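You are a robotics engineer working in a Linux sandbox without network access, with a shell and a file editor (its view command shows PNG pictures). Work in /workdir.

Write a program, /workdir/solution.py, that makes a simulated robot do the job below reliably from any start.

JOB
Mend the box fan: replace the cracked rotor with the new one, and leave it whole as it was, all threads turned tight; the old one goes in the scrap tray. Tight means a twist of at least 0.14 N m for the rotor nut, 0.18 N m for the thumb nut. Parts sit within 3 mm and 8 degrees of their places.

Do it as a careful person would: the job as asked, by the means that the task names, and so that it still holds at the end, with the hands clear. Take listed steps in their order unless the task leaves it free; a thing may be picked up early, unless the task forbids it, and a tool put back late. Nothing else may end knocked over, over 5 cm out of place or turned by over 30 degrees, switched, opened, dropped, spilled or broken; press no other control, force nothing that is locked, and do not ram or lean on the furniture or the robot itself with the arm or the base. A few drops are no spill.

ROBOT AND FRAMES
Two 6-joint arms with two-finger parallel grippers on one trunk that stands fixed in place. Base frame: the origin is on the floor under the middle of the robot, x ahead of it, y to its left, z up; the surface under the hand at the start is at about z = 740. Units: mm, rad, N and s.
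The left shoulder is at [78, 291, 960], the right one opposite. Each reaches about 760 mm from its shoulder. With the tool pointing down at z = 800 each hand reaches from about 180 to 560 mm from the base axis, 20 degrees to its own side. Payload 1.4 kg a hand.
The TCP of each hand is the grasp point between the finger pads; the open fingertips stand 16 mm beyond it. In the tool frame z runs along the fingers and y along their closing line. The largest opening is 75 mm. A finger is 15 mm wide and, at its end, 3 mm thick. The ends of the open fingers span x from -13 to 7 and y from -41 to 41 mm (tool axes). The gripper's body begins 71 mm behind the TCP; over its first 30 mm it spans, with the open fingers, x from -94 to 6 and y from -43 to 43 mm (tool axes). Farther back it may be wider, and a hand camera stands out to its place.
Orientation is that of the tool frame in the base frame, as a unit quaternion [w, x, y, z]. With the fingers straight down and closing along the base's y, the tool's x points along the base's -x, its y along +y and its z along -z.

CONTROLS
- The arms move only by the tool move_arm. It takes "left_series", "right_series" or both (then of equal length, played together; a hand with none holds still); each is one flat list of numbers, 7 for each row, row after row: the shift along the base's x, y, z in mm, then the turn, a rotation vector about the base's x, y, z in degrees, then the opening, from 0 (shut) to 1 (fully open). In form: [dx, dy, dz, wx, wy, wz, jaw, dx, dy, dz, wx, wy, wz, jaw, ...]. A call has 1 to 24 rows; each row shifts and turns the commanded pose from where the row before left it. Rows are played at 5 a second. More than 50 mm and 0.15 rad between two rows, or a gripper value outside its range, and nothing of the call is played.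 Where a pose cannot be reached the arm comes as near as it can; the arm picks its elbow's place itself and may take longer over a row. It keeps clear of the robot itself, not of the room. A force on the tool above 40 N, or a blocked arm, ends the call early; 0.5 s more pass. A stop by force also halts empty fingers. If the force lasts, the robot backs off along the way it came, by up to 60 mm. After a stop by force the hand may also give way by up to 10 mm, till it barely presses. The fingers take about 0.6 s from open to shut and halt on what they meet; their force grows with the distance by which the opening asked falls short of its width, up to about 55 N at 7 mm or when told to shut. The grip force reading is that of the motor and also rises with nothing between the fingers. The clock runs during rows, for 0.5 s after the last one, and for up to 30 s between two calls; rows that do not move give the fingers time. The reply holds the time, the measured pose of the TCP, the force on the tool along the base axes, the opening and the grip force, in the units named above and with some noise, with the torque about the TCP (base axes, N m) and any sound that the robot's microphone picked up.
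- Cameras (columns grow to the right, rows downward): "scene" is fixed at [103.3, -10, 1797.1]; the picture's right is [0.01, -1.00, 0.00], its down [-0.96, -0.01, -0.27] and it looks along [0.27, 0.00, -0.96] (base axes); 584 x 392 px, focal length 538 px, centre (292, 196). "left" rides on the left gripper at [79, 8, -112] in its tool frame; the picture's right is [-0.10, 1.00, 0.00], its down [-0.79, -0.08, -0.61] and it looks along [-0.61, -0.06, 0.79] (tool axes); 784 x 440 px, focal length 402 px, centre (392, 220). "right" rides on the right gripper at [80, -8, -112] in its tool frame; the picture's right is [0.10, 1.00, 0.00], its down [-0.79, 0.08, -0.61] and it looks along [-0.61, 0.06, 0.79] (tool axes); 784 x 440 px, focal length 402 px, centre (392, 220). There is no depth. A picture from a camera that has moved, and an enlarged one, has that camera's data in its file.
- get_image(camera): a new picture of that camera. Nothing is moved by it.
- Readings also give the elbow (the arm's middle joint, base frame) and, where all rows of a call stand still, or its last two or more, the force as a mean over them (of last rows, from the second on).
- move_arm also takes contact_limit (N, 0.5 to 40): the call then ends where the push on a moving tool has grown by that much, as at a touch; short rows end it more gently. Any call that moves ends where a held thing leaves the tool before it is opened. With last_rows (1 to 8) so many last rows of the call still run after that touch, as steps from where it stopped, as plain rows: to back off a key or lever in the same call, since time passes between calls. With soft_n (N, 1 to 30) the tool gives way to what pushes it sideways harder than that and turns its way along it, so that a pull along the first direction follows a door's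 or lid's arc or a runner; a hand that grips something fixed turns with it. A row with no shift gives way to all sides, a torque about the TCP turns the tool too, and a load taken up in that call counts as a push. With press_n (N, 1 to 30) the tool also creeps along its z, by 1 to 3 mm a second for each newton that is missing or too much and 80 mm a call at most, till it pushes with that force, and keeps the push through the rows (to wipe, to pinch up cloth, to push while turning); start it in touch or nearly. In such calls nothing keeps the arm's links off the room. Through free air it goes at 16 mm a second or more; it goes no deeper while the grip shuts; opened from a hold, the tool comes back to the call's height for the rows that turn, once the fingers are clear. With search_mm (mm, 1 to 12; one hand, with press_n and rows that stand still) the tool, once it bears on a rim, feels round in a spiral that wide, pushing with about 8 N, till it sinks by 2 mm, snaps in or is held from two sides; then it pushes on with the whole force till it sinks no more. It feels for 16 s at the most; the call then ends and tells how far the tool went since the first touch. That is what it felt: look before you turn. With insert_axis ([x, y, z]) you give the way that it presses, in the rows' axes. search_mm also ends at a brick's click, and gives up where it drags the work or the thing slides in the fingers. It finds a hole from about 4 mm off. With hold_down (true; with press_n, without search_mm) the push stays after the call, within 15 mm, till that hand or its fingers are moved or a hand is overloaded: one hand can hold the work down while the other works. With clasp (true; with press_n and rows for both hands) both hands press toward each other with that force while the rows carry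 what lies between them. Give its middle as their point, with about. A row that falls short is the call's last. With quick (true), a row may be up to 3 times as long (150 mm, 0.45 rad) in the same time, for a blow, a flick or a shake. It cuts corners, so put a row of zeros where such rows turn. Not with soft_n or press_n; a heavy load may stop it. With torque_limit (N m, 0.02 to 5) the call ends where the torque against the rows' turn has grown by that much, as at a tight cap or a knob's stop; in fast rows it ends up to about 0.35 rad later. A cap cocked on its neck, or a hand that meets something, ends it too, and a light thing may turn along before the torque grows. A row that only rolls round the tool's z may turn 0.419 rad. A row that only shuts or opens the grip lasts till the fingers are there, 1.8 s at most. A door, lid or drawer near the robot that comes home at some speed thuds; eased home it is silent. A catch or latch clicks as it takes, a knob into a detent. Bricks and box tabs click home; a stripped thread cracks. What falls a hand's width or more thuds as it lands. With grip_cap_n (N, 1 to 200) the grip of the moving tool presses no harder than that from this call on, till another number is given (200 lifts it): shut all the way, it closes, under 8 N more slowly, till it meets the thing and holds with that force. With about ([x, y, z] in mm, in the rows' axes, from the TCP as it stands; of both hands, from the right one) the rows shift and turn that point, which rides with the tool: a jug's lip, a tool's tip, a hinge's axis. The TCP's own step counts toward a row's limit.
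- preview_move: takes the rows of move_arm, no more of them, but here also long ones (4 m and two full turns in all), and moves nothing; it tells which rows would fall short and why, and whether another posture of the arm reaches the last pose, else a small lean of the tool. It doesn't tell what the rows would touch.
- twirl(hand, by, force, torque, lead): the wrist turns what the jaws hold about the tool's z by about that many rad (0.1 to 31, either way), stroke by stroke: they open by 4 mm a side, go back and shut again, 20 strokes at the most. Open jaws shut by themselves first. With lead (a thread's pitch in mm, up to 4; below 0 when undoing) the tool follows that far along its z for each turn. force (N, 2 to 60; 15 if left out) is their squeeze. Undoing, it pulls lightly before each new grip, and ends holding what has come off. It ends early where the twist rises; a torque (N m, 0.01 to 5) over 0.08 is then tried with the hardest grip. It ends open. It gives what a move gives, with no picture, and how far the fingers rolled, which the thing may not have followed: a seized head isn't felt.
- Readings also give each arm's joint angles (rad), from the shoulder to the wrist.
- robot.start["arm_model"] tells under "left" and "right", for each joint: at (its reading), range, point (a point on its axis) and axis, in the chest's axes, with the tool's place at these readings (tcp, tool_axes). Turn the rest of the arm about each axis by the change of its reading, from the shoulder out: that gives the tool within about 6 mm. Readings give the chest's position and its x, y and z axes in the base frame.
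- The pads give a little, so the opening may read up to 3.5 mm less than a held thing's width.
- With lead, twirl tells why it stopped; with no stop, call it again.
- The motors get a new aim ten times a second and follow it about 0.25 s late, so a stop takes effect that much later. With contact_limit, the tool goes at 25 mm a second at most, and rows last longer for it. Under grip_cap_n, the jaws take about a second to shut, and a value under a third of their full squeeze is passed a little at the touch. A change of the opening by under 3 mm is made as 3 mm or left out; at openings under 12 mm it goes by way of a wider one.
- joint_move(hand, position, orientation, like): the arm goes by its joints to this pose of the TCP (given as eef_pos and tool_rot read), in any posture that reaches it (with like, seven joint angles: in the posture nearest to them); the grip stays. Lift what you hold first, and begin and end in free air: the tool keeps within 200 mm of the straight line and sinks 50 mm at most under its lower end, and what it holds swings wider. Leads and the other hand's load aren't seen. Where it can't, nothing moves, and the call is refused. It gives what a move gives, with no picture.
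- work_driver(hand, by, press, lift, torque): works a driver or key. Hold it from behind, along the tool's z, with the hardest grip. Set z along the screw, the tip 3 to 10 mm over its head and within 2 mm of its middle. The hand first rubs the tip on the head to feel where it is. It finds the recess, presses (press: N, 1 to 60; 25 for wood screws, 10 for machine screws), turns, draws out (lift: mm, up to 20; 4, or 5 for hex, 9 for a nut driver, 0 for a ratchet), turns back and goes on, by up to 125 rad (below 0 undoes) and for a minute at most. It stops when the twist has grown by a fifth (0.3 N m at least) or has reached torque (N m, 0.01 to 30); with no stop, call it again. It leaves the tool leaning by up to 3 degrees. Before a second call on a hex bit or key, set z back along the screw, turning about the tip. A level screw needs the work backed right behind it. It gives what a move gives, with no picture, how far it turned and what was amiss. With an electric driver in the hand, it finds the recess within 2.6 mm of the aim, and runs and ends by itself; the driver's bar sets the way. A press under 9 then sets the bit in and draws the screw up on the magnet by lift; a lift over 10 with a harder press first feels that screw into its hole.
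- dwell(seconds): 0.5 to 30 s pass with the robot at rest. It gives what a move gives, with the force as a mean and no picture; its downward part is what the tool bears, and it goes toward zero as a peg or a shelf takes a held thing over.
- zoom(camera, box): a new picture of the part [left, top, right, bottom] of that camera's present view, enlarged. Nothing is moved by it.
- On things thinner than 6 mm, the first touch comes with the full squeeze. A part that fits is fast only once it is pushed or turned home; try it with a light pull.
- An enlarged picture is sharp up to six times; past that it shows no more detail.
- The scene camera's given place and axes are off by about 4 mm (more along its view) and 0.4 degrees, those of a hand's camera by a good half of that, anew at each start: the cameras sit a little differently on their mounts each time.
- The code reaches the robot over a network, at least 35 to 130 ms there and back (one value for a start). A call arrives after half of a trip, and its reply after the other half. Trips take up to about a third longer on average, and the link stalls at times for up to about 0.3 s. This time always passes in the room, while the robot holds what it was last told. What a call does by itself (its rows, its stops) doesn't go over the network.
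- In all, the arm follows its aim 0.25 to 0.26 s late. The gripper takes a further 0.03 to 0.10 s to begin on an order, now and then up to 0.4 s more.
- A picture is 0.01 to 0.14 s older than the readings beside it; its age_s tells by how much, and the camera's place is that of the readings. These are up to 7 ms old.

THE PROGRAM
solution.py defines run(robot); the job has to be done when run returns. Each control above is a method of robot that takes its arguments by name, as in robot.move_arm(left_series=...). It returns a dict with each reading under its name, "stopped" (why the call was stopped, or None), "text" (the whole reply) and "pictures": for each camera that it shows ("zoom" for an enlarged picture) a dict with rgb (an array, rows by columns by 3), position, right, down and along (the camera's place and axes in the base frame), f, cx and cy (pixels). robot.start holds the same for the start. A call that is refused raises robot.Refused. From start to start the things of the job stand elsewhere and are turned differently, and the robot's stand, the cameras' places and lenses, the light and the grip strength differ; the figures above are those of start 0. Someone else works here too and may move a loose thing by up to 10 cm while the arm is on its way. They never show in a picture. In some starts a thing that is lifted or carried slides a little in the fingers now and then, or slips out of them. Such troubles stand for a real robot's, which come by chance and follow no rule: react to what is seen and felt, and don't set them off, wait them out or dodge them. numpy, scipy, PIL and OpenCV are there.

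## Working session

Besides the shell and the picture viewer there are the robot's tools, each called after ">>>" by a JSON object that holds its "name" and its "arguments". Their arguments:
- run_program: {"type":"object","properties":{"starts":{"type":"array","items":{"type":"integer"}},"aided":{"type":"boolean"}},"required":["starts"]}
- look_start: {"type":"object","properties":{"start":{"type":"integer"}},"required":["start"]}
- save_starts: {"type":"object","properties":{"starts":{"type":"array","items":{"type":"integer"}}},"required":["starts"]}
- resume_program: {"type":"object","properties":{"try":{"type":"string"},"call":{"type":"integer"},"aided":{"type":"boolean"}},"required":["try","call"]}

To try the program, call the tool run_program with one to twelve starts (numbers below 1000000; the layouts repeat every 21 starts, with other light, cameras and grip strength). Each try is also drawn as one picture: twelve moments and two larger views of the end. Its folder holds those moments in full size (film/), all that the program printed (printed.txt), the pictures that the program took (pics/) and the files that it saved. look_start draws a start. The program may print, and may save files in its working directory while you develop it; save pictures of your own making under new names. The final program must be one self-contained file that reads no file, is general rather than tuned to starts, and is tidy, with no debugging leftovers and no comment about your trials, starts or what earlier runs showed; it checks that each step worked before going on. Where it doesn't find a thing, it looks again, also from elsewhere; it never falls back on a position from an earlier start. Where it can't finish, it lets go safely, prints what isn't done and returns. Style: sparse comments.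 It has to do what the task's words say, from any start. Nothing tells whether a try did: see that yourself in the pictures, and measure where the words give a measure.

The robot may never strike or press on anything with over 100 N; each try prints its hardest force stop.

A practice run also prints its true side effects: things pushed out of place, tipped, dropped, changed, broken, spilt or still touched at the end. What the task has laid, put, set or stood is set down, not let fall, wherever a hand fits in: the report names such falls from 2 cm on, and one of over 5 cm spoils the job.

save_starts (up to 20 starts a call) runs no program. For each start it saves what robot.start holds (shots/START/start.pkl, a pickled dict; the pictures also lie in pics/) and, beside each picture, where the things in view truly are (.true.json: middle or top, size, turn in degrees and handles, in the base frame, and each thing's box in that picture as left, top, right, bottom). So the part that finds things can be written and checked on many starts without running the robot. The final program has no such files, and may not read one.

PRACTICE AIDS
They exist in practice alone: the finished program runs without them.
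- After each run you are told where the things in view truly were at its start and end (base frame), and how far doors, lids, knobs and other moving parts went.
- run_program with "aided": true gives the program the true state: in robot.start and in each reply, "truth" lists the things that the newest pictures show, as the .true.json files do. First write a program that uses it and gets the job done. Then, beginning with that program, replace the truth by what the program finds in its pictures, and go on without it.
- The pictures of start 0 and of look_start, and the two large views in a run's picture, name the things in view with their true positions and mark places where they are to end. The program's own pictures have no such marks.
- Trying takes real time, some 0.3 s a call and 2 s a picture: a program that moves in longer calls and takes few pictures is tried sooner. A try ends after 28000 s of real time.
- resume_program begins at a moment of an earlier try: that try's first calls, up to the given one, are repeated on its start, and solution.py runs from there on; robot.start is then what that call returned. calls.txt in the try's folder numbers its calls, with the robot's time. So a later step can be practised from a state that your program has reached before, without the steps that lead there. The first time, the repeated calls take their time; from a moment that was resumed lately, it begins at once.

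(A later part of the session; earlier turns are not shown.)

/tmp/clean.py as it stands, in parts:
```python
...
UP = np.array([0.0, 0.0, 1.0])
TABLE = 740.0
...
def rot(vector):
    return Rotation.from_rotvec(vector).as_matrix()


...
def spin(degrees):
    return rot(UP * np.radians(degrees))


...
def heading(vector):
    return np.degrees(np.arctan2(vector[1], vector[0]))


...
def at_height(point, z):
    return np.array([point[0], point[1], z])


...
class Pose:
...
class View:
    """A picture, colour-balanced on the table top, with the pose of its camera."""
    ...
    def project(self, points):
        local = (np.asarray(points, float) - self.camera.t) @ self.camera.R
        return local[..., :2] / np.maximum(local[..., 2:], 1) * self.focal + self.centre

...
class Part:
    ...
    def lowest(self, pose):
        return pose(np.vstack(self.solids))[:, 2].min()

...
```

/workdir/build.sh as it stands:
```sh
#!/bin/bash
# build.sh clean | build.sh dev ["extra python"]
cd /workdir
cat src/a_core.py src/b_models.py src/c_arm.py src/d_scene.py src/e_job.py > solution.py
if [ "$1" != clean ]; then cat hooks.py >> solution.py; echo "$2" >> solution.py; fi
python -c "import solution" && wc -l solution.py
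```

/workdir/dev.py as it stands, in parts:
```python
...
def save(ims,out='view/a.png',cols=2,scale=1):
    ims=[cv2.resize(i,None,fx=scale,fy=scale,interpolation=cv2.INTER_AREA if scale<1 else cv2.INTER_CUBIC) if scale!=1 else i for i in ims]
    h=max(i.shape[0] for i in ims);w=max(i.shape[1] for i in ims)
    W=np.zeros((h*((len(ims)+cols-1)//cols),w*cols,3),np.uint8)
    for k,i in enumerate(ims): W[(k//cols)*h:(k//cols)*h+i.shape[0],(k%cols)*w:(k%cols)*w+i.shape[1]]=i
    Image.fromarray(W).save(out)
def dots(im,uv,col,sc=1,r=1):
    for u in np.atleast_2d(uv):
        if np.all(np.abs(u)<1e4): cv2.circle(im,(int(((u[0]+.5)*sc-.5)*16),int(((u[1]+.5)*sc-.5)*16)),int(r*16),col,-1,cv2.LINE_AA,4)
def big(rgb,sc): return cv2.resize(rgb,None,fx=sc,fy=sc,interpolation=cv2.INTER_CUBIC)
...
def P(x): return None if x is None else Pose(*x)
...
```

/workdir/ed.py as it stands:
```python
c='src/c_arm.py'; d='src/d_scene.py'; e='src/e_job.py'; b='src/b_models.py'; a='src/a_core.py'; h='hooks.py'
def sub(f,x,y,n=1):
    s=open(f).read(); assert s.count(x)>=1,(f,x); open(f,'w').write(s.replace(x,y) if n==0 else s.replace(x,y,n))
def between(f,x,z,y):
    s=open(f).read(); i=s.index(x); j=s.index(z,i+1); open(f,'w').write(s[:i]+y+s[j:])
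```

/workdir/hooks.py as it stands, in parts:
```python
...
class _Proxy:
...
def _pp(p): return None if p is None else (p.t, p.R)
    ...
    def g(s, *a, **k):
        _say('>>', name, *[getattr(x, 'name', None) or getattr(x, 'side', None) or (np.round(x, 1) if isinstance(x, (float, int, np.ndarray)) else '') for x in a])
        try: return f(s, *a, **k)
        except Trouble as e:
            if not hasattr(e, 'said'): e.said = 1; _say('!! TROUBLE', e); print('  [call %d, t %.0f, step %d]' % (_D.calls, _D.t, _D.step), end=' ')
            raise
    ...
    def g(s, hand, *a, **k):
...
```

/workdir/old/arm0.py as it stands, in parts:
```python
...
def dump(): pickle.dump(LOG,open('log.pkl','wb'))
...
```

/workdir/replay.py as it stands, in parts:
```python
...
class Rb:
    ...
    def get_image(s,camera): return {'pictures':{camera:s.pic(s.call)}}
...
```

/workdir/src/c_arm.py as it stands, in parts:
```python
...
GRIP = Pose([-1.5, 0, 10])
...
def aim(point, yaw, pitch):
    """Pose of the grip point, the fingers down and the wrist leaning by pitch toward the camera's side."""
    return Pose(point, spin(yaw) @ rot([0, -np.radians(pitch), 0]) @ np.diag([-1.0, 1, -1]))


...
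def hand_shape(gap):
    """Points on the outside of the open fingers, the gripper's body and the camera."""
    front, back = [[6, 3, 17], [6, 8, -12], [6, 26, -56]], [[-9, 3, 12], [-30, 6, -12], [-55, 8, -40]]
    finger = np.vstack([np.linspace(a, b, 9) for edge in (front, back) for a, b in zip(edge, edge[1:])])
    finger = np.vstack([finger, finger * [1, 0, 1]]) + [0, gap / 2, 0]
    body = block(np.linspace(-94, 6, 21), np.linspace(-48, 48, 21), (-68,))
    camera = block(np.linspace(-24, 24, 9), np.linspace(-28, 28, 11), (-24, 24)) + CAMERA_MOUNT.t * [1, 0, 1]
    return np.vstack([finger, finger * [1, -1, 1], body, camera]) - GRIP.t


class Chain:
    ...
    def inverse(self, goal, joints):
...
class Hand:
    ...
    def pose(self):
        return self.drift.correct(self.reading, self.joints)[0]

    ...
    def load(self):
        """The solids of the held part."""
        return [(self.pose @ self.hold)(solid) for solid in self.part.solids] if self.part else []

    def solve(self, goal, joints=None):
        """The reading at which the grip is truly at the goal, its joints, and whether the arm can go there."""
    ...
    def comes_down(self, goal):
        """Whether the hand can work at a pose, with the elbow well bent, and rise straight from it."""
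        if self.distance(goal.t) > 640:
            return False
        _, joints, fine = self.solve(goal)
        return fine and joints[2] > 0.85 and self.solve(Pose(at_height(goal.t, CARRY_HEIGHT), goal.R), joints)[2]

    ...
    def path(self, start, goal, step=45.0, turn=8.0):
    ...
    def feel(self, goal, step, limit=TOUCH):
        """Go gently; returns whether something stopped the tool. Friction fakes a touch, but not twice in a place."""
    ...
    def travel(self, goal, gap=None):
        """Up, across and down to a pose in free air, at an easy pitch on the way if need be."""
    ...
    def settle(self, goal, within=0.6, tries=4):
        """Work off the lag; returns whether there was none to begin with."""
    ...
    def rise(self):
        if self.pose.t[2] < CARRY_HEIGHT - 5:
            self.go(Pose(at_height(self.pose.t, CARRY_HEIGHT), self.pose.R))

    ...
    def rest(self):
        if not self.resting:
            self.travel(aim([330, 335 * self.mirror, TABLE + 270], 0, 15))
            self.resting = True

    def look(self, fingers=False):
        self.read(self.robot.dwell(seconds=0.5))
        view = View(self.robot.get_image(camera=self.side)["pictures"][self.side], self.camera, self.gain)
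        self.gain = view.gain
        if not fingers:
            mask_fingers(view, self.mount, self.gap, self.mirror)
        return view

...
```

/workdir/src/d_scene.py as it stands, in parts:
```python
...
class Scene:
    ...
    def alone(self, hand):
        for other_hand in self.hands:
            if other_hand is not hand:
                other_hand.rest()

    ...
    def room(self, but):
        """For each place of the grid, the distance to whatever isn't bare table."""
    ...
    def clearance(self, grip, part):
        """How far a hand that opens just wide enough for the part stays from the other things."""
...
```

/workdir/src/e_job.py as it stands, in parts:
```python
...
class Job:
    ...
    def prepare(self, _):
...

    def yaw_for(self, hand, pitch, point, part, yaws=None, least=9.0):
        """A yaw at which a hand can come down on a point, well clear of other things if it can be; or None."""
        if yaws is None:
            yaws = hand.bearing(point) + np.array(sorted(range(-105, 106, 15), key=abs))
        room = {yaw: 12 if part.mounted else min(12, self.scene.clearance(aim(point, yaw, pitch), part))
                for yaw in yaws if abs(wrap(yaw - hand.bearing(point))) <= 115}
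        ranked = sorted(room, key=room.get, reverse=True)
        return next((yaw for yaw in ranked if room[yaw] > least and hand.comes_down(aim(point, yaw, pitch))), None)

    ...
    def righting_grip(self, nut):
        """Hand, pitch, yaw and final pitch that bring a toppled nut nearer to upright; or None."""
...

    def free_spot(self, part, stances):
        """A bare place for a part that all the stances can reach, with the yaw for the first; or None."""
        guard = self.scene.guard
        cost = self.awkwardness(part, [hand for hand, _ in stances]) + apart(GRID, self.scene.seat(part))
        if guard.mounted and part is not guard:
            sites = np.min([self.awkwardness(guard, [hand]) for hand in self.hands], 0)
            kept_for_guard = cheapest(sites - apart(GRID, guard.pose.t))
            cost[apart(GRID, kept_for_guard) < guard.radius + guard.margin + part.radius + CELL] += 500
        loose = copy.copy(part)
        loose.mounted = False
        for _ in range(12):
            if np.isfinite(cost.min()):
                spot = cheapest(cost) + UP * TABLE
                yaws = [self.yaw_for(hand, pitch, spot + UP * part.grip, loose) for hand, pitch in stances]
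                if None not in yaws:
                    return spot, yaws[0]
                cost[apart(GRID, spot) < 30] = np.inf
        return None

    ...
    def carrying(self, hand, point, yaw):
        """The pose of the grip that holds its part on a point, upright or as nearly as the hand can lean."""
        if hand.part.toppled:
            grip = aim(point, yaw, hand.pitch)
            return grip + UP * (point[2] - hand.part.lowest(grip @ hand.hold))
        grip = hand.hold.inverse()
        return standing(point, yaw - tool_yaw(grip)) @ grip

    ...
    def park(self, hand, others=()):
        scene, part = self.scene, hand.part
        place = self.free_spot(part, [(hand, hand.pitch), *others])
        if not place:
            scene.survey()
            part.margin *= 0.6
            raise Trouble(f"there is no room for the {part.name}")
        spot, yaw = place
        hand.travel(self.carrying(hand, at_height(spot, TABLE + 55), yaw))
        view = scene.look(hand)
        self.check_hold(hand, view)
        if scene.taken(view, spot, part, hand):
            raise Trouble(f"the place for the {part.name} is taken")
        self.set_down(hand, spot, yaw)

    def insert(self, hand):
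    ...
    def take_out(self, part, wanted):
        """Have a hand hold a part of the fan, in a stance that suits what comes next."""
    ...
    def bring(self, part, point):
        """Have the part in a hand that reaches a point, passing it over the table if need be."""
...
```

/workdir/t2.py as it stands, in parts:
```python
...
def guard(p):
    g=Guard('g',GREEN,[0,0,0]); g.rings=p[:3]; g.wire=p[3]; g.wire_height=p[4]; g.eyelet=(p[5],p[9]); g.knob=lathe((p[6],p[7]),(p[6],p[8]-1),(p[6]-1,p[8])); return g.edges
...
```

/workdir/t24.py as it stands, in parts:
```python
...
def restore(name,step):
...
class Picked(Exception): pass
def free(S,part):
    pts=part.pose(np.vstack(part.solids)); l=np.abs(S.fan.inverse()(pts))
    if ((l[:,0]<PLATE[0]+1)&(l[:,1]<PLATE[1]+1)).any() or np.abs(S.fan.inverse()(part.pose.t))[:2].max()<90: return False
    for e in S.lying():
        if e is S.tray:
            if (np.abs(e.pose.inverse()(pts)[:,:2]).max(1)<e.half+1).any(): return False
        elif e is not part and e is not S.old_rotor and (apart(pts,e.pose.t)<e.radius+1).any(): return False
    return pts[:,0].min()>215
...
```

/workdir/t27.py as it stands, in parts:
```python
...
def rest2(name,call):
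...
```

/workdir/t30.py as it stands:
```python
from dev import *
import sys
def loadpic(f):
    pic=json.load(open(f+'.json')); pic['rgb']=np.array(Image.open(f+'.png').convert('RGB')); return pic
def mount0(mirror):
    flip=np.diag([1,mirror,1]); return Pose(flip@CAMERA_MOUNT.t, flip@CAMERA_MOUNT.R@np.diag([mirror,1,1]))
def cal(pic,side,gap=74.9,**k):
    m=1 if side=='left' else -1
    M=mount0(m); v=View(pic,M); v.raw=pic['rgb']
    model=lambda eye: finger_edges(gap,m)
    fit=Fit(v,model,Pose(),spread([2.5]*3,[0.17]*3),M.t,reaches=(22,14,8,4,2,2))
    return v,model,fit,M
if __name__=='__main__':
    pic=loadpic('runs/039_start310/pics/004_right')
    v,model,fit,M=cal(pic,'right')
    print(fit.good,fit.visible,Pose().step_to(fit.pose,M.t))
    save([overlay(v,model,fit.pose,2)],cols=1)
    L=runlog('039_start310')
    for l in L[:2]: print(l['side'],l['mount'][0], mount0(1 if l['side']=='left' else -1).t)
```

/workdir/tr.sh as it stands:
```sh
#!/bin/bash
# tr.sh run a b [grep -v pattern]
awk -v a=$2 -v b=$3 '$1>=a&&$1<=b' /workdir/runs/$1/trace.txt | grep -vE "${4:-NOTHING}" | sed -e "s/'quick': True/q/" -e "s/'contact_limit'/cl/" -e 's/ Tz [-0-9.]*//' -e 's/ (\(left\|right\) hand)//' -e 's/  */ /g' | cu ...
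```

```bash
cd /workdir && cat > t38.py <<'EOF'
from t27 import *
import time
J=rest2('042_start302',706); S=J.scene; nut=S.thumb_nuts[2]; h=J.hands[1]
print(S.fan.t,S.fan.yaw,nut.handle,S.tray.pose.t)
for p in (-38,-32,-26): print(p,[round(S.clearance(aim(nut.handle,y,p),nut),1) for y in (-30,-20.7,-10)],[round(S.clearance(aim(nut.handle,y+180,-p),nut),1) for y in (-30,-20.7,-10)])
t=time.time(); g=J.righting_grip(nut); print(g and (g[0].side,g[1:]),time.time()-t)
def pick(part,hand,pitch,yaw): raise Picked(hand.side,pitch,yaw,S.clearance(aim(part.handle,yaw,pitch),part))
J.pick=pick; S.search=lambda p:None
for k in range(6):
    try: J.take_out(nut,lambda *s:True)
    except Picked as e: print(e.args); J.hands[e.args[0]=='right'].barred.append(aim(nut.handle,e.args[2],e.args[1]))
EOF
python t38.py;  W=210 ./tr.sh 042_start302 835 900 ' mv ' | cut -c1-170 | grep -v look
```

```text
[361.23 -95.   740.  ] 1.9060257850402427 [ 340.11 -251.88  757.8 ] [ 429.56 -395.46  738.01]
-38 [np.float64(-3.1), np.float64(-2.3), np.float64(-2.0)] [np.float64(-0.8), np.float64(-1.5), np.float64(3.8)]
-32 [np.float64(0.9), np.float64(2.4), np.float64(2.4)] [np.float64(12.1), np.float64(12.1), np.float64(12.3)]
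-26 [np.float64(4.5), np.float64(10.2), np.float64(14.8)] [np.float64(20.5), np.float64(20.8), np.float64(21.3)]
('right', (-26, np.float64(-8.921588360989702), 38)) 0.24867701530456543
('right', -26, np.float64(-8.921588360989702), np.float64(14.841813535761503))
('right', -26, np.float64(-28.921588360989702), np.float64(5.207500474110134))
('right', 15, np.float64(71.0784116390103), np.float64(22.90316481538548))
('right', 15, np.float64(-18.921588360989706), np.float64(27.043571068765687))
('right', 15, np.float64(86.0784116390103), np.float64(24.822803829746107))
('right', 15, np.float64(-3.9215883609897055), np.float64(27.81623642779641))
 835 1277.2 >> put_on third thumb nut
 835 1277.2 >> search third thumb nut
 835 1277.2 >> examine [ -29.3 -154.5 15.1]
 845 1288.0 examine True third thumb nut at [ -41.7 -156.9 13.6] yaw 164.1 tilt 90.1 | est-true [-1.2 0. 0.6] yaw -109.0 tilt 90 head -16
 845 1288.0 >> pick third thumb nut right -26 -6.1
 848 1304.0 follow True 67/80 66/80 third thumb nut at [ -41.4 -157.4 14.8] yaw 158.1 tilt 90.3 | est-true [-1. -0.8 1.7] yaw -109.0 tilt 90
 851 1306.0 follow True 63/80 63/80 third thumb nut at [ -41.3 -158.1 15.8] yaw 154.9 tilt 90.3 | est-true [-0.8 -1.5 2.7] yaw -109.0 tilt 90
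 854 1308.8 follow True 62/80 62/80 third thumb nut at [ -41.3 -158.2 16. ] yaw 149.3 tilt 90.3 | est-true [-0.9 -1.5 3. ] yaw -109.0 tilt 90
 862 1315.1 inspect False 12/45 8/39 15/51 hold [ 1. -0. -3.7] [ 56.2 -11.3] third thumb nut at [ -41.9 -164.3 33.5] yaw 74.1 tilt 90.0 | est-true [-1.5 -0.7 4.5] yaw -10
 862 1315.1 >> park right 
 866 1320.8 inspect False 15/47 12/44 18/48 hold [ 3.8 0.1 -0.7] [ 24.5 -12.1] third thumb nut at [ -32.3 -147.9 53.7] yaw -18.0 tilt 28.4 | est-true [-4. 1.6 1.5] yaw -1
 866 1320.8 >> set_down right [ 332.5 -250. 740. ] -19.6
 869 1324.0 inspect False 14/47 13/43 18/49 hold [ 3.8 0.1 -0.7] [ 24.7 -11.5] third thumb nut at [ -35.8 -149. 12.2] yaw -19.0 tilt 28.4 | est-true [-5.5 2.6 2. ] yaw -1
 872 1329.2 let go third thumb nut [ -34.1 -150.4 1.1]
 872 1329.2 >> search third thumb nut
 872 1329.2 >> examine [ -34.1 -150.4 11.1]
 882 1340.3 examine True third thumb nut at [ -31.6 -152.8 0.3] yaw -1.9 tilt 0.0 | est-true [-0.6 -0.8 0.3] yaw -173.0 tilt 0 head -69
 882 1340.3 >> pick third thumb nut right 15 10.6
 885 1355.7 follow True 53/65 53/65 third thumb nut at [ -31.7 -153.1 0.5] yaw -1.9 tilt 0.0 | est-true [-0.7 -1.1 0.5] yaw -173.0 tilt 0
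 888 1357.8 follow True 60/69 60/69 third thumb nut at [ -32.1 -153.6 1.3] yaw -1.9 tilt 0.0 | est-true [-1.1 -1.6 1.3] yaw -173.0 tilt 0
 891 1360.7 follow True 55/70 56/70 third thumb nut at [ -32.8 -155.3 1.8] yaw -1.9 tilt 0.1 | est-true [-1.8 -3.3 1.8] yaw -173.0 tilt 0
 896 1365.3 inspect True 34/35 hold [0.2 0. 0.6] [-0.5 -0.5] third thumb nut at [ -33.4 -155.5 25.4] yaw -1.6 tilt 0.7 | est-true [-2.4 -2.6 1.4] yaw -173.0 tilt 0
 896 1365.3 >> insert right
 900 1369.5 inspect True 32/35 hold [0.2 0. 0.6] [0.4 0.6] third thumb nut at [-55.3 -56.2 107.9] yaw 33.0 tilt 0.7 | est-true [-0.3 -0.1 0.9] yaw -138.0 tilt 1
```

```bash
cd /workdir && cat > /tmp/x.py <<'EOF'
def run(robot):
    job = Job(_Proxy(robot)); job.prepare(None); S = job.scene; h = job.hands[1]; S.alone(h)
    p = np.array([300., -200, TABLE])
    for pitch, yaw in ((15, 0), (-32, -20), (-40, -20), (-46, -20), (-52, -20), (40, 60), (48, 60), (55, 60)):
        try:
            if not h.comes_down(aim(p + UP * 15, yaw, pitch)): print(pitch, 'unreachable'); continue
            h.travel(aim(p + UP * 55, yaw, pitch), 40); v = S.look(h); h.settle(aim(p + UP * 55, yaw, pitch)); v = S.look(h)
            t = h.feel(aim(p - UP * 5, yaw, pitch), 4)
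            v2 = S.look(h)
            pts = h.pose(hand_shape(40)); print(pitch, v.shows_fan, v2.shows_fan, t, 'grip z %.1f' % (h.pose.t[2] - TABLE), 'model lowest %.1f' % (pts[:, 2].min() - TABLE), hand_shape(40)[pts[:, 2].argmin()] + GRIP.t)
            if pitch == -46:
                l = job.hands[0]; l.travel(aim([330, 120, TABLE + 130], -90, 40)); l.look(); l.resting = False; l.rest()
            h.rise()
        except Trouble as e: print(pitch, e); h.rise()
EOF
./build.sh dev "$(cat /tmp/x.py)"
```

```text
1933 solution.py
```

>>> {"name": "run_program", "arguments": {"starts": [1], "aided": true}}

```text
start 1: the program ran to its end; ended at 107 s after 97 calls; force stops 0; side effects: none; picture: runs/043_start1/film.png
truly, at the start (base frame, mm): new rotor middle [418.0, 445.0, 751.0], turned -68.0 degrees; wire guard middle [458.0, 110.0, 807.0], turned -90.0 degrees; rotor nut middle [458.0, 110.0, 792.0], turned -90.0 degrees; thumb nut middle [401.0, 167.0, 813.0], turned -90.0 degrees; thumb nut middle [515.0, 167.0, 813.0], turned -90.0 degrees; thumb nut middle [401.0, 53.0, 813.0], turned -90.0 degrees; thumb nut middle [515.0, 53.0, 813.0], turned -90.0 degrees; cracked rotor middle [458.0, 110.0, 773.0], turned -90.0 degrees; scrap tray top [518.0, -190.0, 744.0], turned -90.0 degrees; box fan case middle [458.0, 110.0, 781.0], turned -90.0 degrees; scrap tray middle [518.0, -190.0, 757.0], turned -90.0 degrees; box fan leaflet middle [726.0, 103.0, 873.0], turned -92.0 degrees
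truly, at the end (base frame, mm): new rotor middle [418.0, 445.0, 751.0], turned -68.0 degrees; wire guard middle [458.0, 110.0, 807.0], turned -90.0 degrees; rotor nut middle [458.0, 110.0, 792.0], turned -90.0 degrees; thumb nut middle [401.0, 167.0, 813.0], turned -90.0 degrees; thumb nut middle [515.0, 167.0, 813.0], turned -90.0 degrees; thumb nut middle [401.0, 53.0, 813.0], turned -90.0 degrees; thumb nut middle [515.0, 53.0, 813.0], turned -90.0 degrees; cracked rotor middle [458.0, 110.0, 773.0], turned -90.0 degrees; scrap tray top [518.0, -190.0, 744.0], turned -90.0 degrees; scrap tray middle [518.0, -190.0, 757.0], turned -90.0 degrees; box fan case middle [458.0, 110.0, 781.0], turned -90.0 degrees
15 True False True grip z 9.7 model lowest 0.9 [ 6. 23. 17.]
-32 False False True grip z 30.3 model lowest 24.5 [-9. 23. 12.]
-40 unreachable
-46 unreachable
-52 unreachable
40 False False True grip z 12.3 model lowest 1.6 [  6. -23.  17.]
48 False False True grip z 13.4 model lowest -0.5 [103.3 -28.  -87. ]
55 False False True grip z 13.2 model lowest -17.8 [103.3 -28.  -87. ]
```

```bash
cd /workdir && cat > /tmp/x.py <<'EOF'
def run(robot):
    job = Job(_Proxy(robot)); job.prepare(None); S = job.scene; h = job.hands[1]; S.alone(h)
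    p = np.array([270., -150, TABLE]); seen = False
    for pitch in (-26, -32, -38, -44, -50):
        try:
            yaw = next((y for y in (-70, -80, -60, -90, -50) if h.solve(aim(p + UP * 15, y, pitch))[2]), None)
            if yaw is None: print(pitch, 'unreachable'); continue
            h.travel(aim(p + UP * 55, yaw, pitch), 40); v = S.look(h); h.settle(aim(p + UP * 55, yaw, pitch)); v = S.look(h)
            t = h.feel(aim(p - UP * 5, yaw, pitch), 4)
            v2 = S.look(h)
            pts = h.pose(hand_shape(40)); print(pitch, yaw, v.shows_fan, v2.shows_fan, t, 'grip z %.1f' % (h.pose.t[2] - TABLE), 'model lowest %.1f' % (pts[:, 2].min() - TABLE), hand_shape(40)[pts[:, 2].argmin()] + GRIP.t)
            if pitch == -32:
                h.robot.get_image(camera="scene")
            h.rise()
        except Trouble as e: print(pitch, e); h.rise()
    h.travel(aim([330, -170, TABLE + 200], 0, 0), 40)
    l = job.hands[0]; l.travel(aim([370, 110, TABLE + 230], -90, 42)); v = l.look()
    pickle.dump(dict(cam=_pp(v.camera), grip=_pp(h.pose)), open('side.pkl', 'wb'))
EOF
./build.sh dev "$(cat /tmp/x.py)"
```

```text
1937 solution.py
```

>>> {"name": "run_program", "arguments": {"starts": [1], "aided": true}}

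```text
start 1: the program ran to its end; ended at 105 s after 97 calls; force stops 0; side effects: none; picture: runs/044_start1/film.png
truly, at the start (base frame, mm): new rotor middle [418.0, 445.0, 751.0], turned -68.0 degrees; wire guard middle [458.0, 110.0, 807.0], turned -90.0 degrees; rotor nut middle [458.0, 110.0, 792.0], turned -90.0 degrees; thumb nut middle [401.0, 167.0, 813.0], turned -90.0 degrees; thumb nut middle [515.0, 167.0, 813.0], turned -90.0 degrees; thumb nut middle [401.0, 53.0, 813.0], turned -90.0 degrees; thumb nut middle [515.0, 53.0, 813.0], turned -90.0 degrees; cracked rotor middle [458.0, 110.0, 773.0], turned -90.0 degrees; scrap tray top [518.0, -190.0, 744.0], turned -90.0 degrees; box fan case middle [458.0, 110.0, 781.0], turned -90.0 degrees; scrap tray middle [518.0, -190.0, 757.0], turned -90.0 degrees; box fan leaflet middle [726.0, 103.0, 873.0], turned -92.0 degrees
truly, at the end (base frame, mm): new rotor middle [418.0, 445.0, 751.0], turned -68.0 degrees; wire guard middle [458.0, 110.0, 807.0], turned -90.0 degrees; rotor nut middle [458.0, 110.0, 792.0], turned -90.0 degrees; thumb nut middle [515.0, 167.0, 813.0], turned -90.0 degrees; thumb nut middle [401.0, 53.0, 813.0], turned -90.0 degrees; thumb nut middle [515.0, 53.0, 813.0], turned -90.0 degrees; cracked rotor middle [458.0, 110.0, 773.0], turned -90.0 degrees; scrap tray top [518.0, -190.0, 744.0], turned -90.0 degrees; box fan case middle [458.0, 110.0, 781.0], turned -90.0 degrees; scrap tray middle [518.0, -190.0, 757.0], turned -90.0 degrees; box fan leaflet middle [726.0, 103.0, 873.0], turned -92.0 degrees
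-26 -70 False False True grip z 11.6 model lowest 6.4 [-9. 23. 12.]
-32 -70 False False True grip z 11.8 model lowest 6.0 [-9. 23. 12.]
-38 -70 False False True grip z 11.7 model lowest 5.3 [-9. 23. 12.]
-44 -70 False False True grip z 23.0 model lowest 13.8 [-94.  48. -68.]
-50 -70 False False True grip z 35.6 model lowest 13.4 [-94.  48. -68.]
```

```bash
cd /workdir && cat > t39.py <<'EOF'
from t30 import *
f=sorted(glob.glob('runs/044_start1/pics/*_left.png'),key=lambda f:int(os.path.basename(f).split('_')[0]))[-1]
pic=loadpic(f[:-4]); D=pickle.load(open('runs/044_start1/side.pkl','rb')); v=View(pic,P(D['cam'])); im=big(np.clip(255*(pic['rgb']/255.)**0.6,0,255).astype(np.uint8),2)
dots(im,v.project(P(D['grip'])(hand_shape(40))),(0,255,0),2,0.7); save([im],cols=1)
EOF
python t39.py
```

```text
(no output)
```

View /workdir/view/a.png

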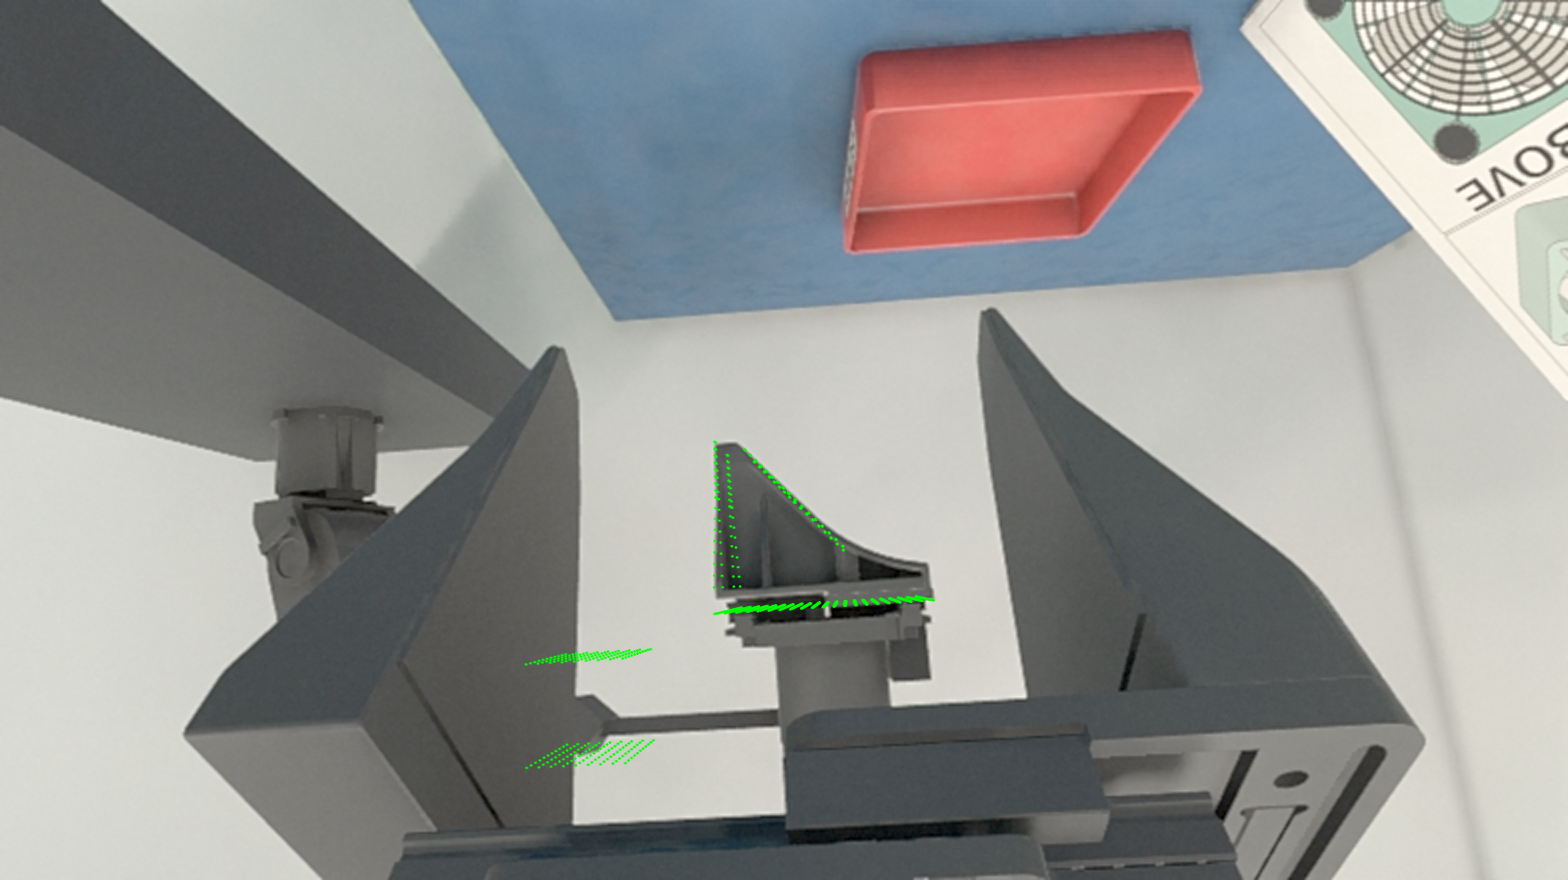

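```bash
cd /workdir && cat > /tmp/e3.py <<'EOF'
import sys; sys.path.insert(0,'/workdir')
from ed import *
sub(c,"np.linspace(-48, 48, 21), (-68,))","np.linspace(-48, 48, 21), (-52,))")
EOF
python /tmp/e3.py && python t38.py && cat t28.py | head -40 && timeout 560 python t28.py | tail -25
```

```text
[361.23 -95.   740.  ] 1.9060257850402427 [ 340.11 -251.88  757.8 ] [ 429.56 -395.46  738.01]
-38 [np.float64(-6.4), np.float64(-2.9), np.float64(-9.4)] [np.float64(-0.8), np.float64(-1.5), np.float64(3.8)]
-32 [np.float64(-4.0), np.float64(-2.9), np.float64(-2.9)] [np.float64(12.1), np.float64(12.1), np.float64(12.3)]
-26 [np.float64(0.3), np.float64(0.4), np.float64(0.4)] [np.float64(20.5), np.float64(20.8), np.float64(21.3)]
None 0.009599447250366211
('right', 15, np.float64(-18.921588360989706), np.float64(27.043571068765687))
('right', 15, np.float64(-3.9215883609897055), np.float64(27.81623642779641))
('right', 15, np.float64(11.078411639010294), np.float64(24.868345160563422))
('right', 15, np.float64(86.0784116390103), np.float64(11.330637271298201))
('right', 15, np.float64(101.0784116390103), np.float64(11.330637271298201))
('right', 15, np.float64(-33.9215883609897), np.float64(11.203711542669538))
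"""Offline: where do the parts get parked?"""
from t27 import *
def plan(name):
    J=restore(name,1); S=J.scene; out=[]
    def pick(part,hand,pitch,yaw): raise Picked(hand,pitch,yaw)
    J.pick=pick
    def loosen(nut):
        t=Turner(S,nut,1); return t.hand,t.pitch
    J.loosen=loosen
    for part in (*S.thumb_nuts,S.guard,S.rotor_nut):
        try: J.take_out(part,lambda hand,pitch: J.free_spot(part,[(hand,pitch)]))
        except Picked as e: hand,pitch,yaw=e.args
        part.mounted=False; hand.part=part
        place=J.free_spot(part,[(hand,pitch)]); hand.part=None
        if not place: out.append('%s NONE'%part.name); part.lost=True; continue
        part.pose=standing(place[0]); out.append('%s%d(%3.0f,%4.0f)d%.0f'%(hand.side[0],pitch,*place[0][:2],hand.distance(place[0])))
    print('%-13s L%-2d'%(name,int(name.split('start')[1])%21),' '.join(out),flush=True)
    return chart(J,S.guard)
if __name__=='__main__':
    from multiprocessing import Pool
    names={}
    for r in sorted(glob.glob('runs/0[23]*')):
        n=os.path.basename(r)
        if len(glob.glob(r+'/state_*'))>3 and os.path.exists(r+'/state_0.pkl'): names[int(n.split('start')[1])%21]=n
    ims=Pool(2).map(plan,[names[k] for k in sorted(names)]+['033_start106'])
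    while len(ims)%3: ims.append(ims[0]*0)
    cv2.imwrite('view/a.png',cv2.resize(np.vstack([np.hstack(ims[i:i+3]) for i in range(0,len(ims),3)]),None,fx=0.75,fy=0.75))
036_start231  L0  l15(390, 155)d361 l15(330, 145)d311 r15(330,-150)d309 r15(392,-142)d368 l15(558, 372)d503 l15(348, 210)d301
035_start213  L3  l15(390, 160)d358 l15(330, 152)d307 r15(345,-142)d325 r15(442,-145)d413 l15(410, 390)d361 l15(352, 222)d302
036_start232  L1  l15(402, 258)d345 l15(330, 235)d278 l15(330, -32)d428 l20(398, -45)d483 l15(518, 300)d458 l15(310, 142)d296
035_start214  L4  l25(398, 105)d390 l15(330,  80)d348 r15(400,-202)d354 r15(478,-202)d429 l15(408, 315)d348 r15(330,-178)d297
035_start215  L5  l15(332, 222)d283 l15(320, 105)d325 r15(370,-182)d332 r15(452,-180)d411 l15(440, 328)d381 r15(332,-245)d278
036_start233  L2  r25(485,-250)d428 r15(318,  22)d413 r15(395,-245)d339 r15(330,-222)d281 l25(488, 262)d429 r15(310, -72)d338
035_start219  L9  l15(338, 255)d281 l15(308, 105)d315 r15(330,-188)d293 r15(402,-185)d362 l15(402, 368)d349 r15(455,-165)d418
035_start216  L6  l15(392, 102)d387 l15(390, 272)d331 r15(330,-198)d289 r15(392,-192)d350 l15(392, 395)d346 r15(448,-182)d405
035_start220  L10 l15(330, 150)d309 l15(330, 250)d275 r15(330,-145)d311 r15(395,-140)d371 l15(395, 365)d341 l15(352, 508)d359
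035_start217  L7  l20(465, 160)d428 l15(438, 228)d384 r15(392,-142)d368 r20(462,-145)d431 l15(428, 368)d374 l15(302,  20)d370
035_start221  L11 l15(468, 165)d429 l15(395, 162)d362 r15(330, -55)d365 r15(455,-140)d426 l15(415, 308)d355 l15(330,  10)d396
039_start302  L8  r15(400,-248)d344 r15(310,  40)d422 r15(330,-248)d275 r15(452,-228)d399 l15(402, 305)d342 r15(425,  42)d501
036_start222  L12 l15(410, 250)d353 l15(315, 242)d261 l15(330, -45)d438 l15(382, -25)d458 l15(402, 538)d417 l15(448, 292)d387
036_start225  L15 l25(415, 115)d400 l15(330,  20)d389 r15(402,-192)d359 r15(475,-192)d429 l15(412, 305)d352 r15(330,-102)d334
036_start223  L13 l15(385, 240)d330 l15(330, 222)d281 r15(330,-195)d290 r15(385,-182)d346 l15(405, 358)d350 r15(428,-220)d376
039_start310  L16 l15(418,  92)d413 l15(330, 278)d271 r15(330,-198)d289 r15(398,-192)d354 l15(398, 392)d350 r15(452,-178)d411
036_start224  L14 l15(448, 225)d394 l15(348, 388)d300 l15(330, -78)d464 r15(425, -80)d426 l15(468, 365)d412 l15(358, 462)d339
036_start227  L17 l15(382, 268)d324 l15(330, 248)d275 l15(330, -38)d432 l15(400, -35)d477 l15(392, 422)d354 l15(335, 302)d275
033_start106  L1  l15(402, 260)d345 l15(332, 238)d280 l15(330, -32)d428 l20(400, -45)d484 l15(518, 300)d458 l15(348, 308)d288
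036_start228  L18 r20(485,-252)d428 r15(302, -55)d345 r15(395,-255)d338 r15(330,-232)d278 l25(485, 238)d429 r15(342,-305)d283
036_start229  L19 l15(392, 368)d339 l15(330, 358)d276 l15(330, -90)d474 l15(385, -75)d496 l15(405, 542)d422 l15(442, 195)d397
036_start230  L20 l15(372, 158)d343 l15(330,  35)d378 r15(330,-105)d333 r25(455,-142)d425 l15(415, 362)d360 l15(330,  98)d338
```

```bash
cd /workdir && cat > /tmp/e4.py <<'EOF'
import sys; sys.path.insert(0,'/workdir')
from ed import *
sub(e,"def yaw_for(self, hand, pitch, point, part, yaws=None, least=9.0):","def yaw_for(self, hand, pitch, point, part, yaws=None, least=9.0, suits=None):")
sub(e,"""        return next((yaw for yaw in ranked if room[yaw] > least and hand.comes_down(aim(point, yaw, pitch))), None)""",
"""        fine = (yaw for yaw in ranked if room[yaw] > least and hand.comes_down(aim(point, yaw, pitch)))
        return next((yaw for yaw in fine if not suits or suits(point, yaw)), None)""")
sub(e,"def free_spot(self, part, stances):","def free_spot(self, part, stances, suits=None):")
sub(e,"""        for _ in range(12):
            if np.isfinite(cost.min()):""","""        for _ in range(20):
            if np.isfinite(cost.min()):""")
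sub(e,"yaws = [self.yaw_for(hand, pitch, spot + UP * part.grip, loose) for hand, pitch in stances]","yaws = [self.yaw_for(*stance, spot + UP * part.grip, loose, suits=suits) for stance in stances]")
sub(e,"""        place = self.free_spot(part, [(hand, hand.pitch), *others])
""","""
        def rightable(point, yaw):
            nut = copy.copy(part)
            nut.pose = self.carrying(hand, at_height(point, TABLE), yaw) @ hand.hold
            return nut.pose.tilt < 45 or self.righting_grip(nut)

        place = self.free_spot(part, [(hand, hand.pitch), *others], rightable if part.toppled else None)
""")
EOF
python /tmp/e4.py && cat > t40.py <<'EOF'
"""Monte Carlo of the whole righting chain."""
from t27 import *
import time
def trial(args):
    name,seed=args; rng=np.random.default_rng(seed); J=restore(name,9); S=J.scene; out=[]
    for h in J.hands: h.travel=lambda *a:None; h.barred=[]
    S.search=lambda p:None; S.survey=lambda:None; S.look=lambda h:None; S.taken=lambda *a:False; J.check_hold=lambda *a:None
    log=[]
    def pick(part,hand,pitch,yaw):
        g=aim(part.handle,yaw,pitch); hand.part,hand.pitch,hand.hold=part,pitch,g.inverse()@part.pose; log.append('%s%d/%.0f'%(hand.side[0],pitch,S.clearance(g,part)))
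    def set_down(hand,spot,yaw):
        part=hand.part; p=J.carrying(hand,spot,yaw)@hand.hold; hand.part=None
        tilt=0 if p.tilt<33 else 180 if p.tilt>150 else 63 if p.tilt<72 and isinstance(part,ThumbNut) else 90
        R=Pose(R=spin(heading(p.R[:,2])+rng.normal()*5)@rot([0,np.radians(tilt),0])); part.pose=R+at_height(p(UP*part.height/2)-R(UP*part.height/2),TABLE-part.lowest(R)); part.toppled=tilt>30; log.append('->%d'%tilt)
    J.pick,J.set_down=pick,set_down
    for part in (S.rotor_nut,*[S.thumb_nuts[k] for k in (0,2,1,3)]):
        home=part.pose
        for k in range(3):
            while True:
                place=home.t+spin(rng.uniform(0,360))[:,0]*rng.uniform(40,100)
                rests=part.rests(place); part.pose=rests[1] if k==0 else rests[rng.integers(2,len(rests))]
                if free(S,part): break
            part.toppled=True; log.clear(); part.margin=28; t=time.time(); p0=part.pose; ok=False
            for attempt in range(4):
                try: J.bring(part,S.fan(part.seat)); ok=True; break
                except Trouble as e: log.append('!'+str(e)[:12]+str(e)[-12:])
            n=sum(x.startswith('->') for x in log); out.append((ok,n,time.time()-t))
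            if not ok or n>3 or attempt: print(name,part.name,p0.t.round(),'tilt %.0f head %.0f'%(p0.tilt,heading(p0.R[:,2])),ok,' '.join(log[:14]),'%.0fs'%(time.time()-t),flush=True)
            for h in J.hands: h.part=None
        part.pose,part.toppled=home,False
        part.mounted=True
        if part is S.rotor_nut: S.guard.mounted=True
    return out
if __name__=='__main__':
    from multiprocessing import Pool
    names={}
    for r in sorted(glob.glob('runs/03[356]*')):
        n=os.path.basename(r); names[int(n.split('start')[1])%21]=n
    R=sum(Pool(2).map(trial,[(names[k],k+100*int(sys.argv[1])) for k in sorted(names)],1),[])
    print(len(R),'failed',sum(not r[0] for r in R),collections.Counter(r[1] for r in R),'max time',max(r[2] for r in R))
EOF
timeout 570 python t40.py 1
```

```text
036_start229 third thumb nut [ 307. -152.  760.] tilt 180 head 0 True r38/12 ->90 r15/20 ->90 r15/13 ->90 r38/7 ->0 r15/23 6s
315 failed 0 Counter({2: 173, 1: 126, 3: 15, 4: 1}) max time 9.086318492889404
```

```bash
cd /workdir; ./build.sh dev
```

```text
1927 solution.py
```

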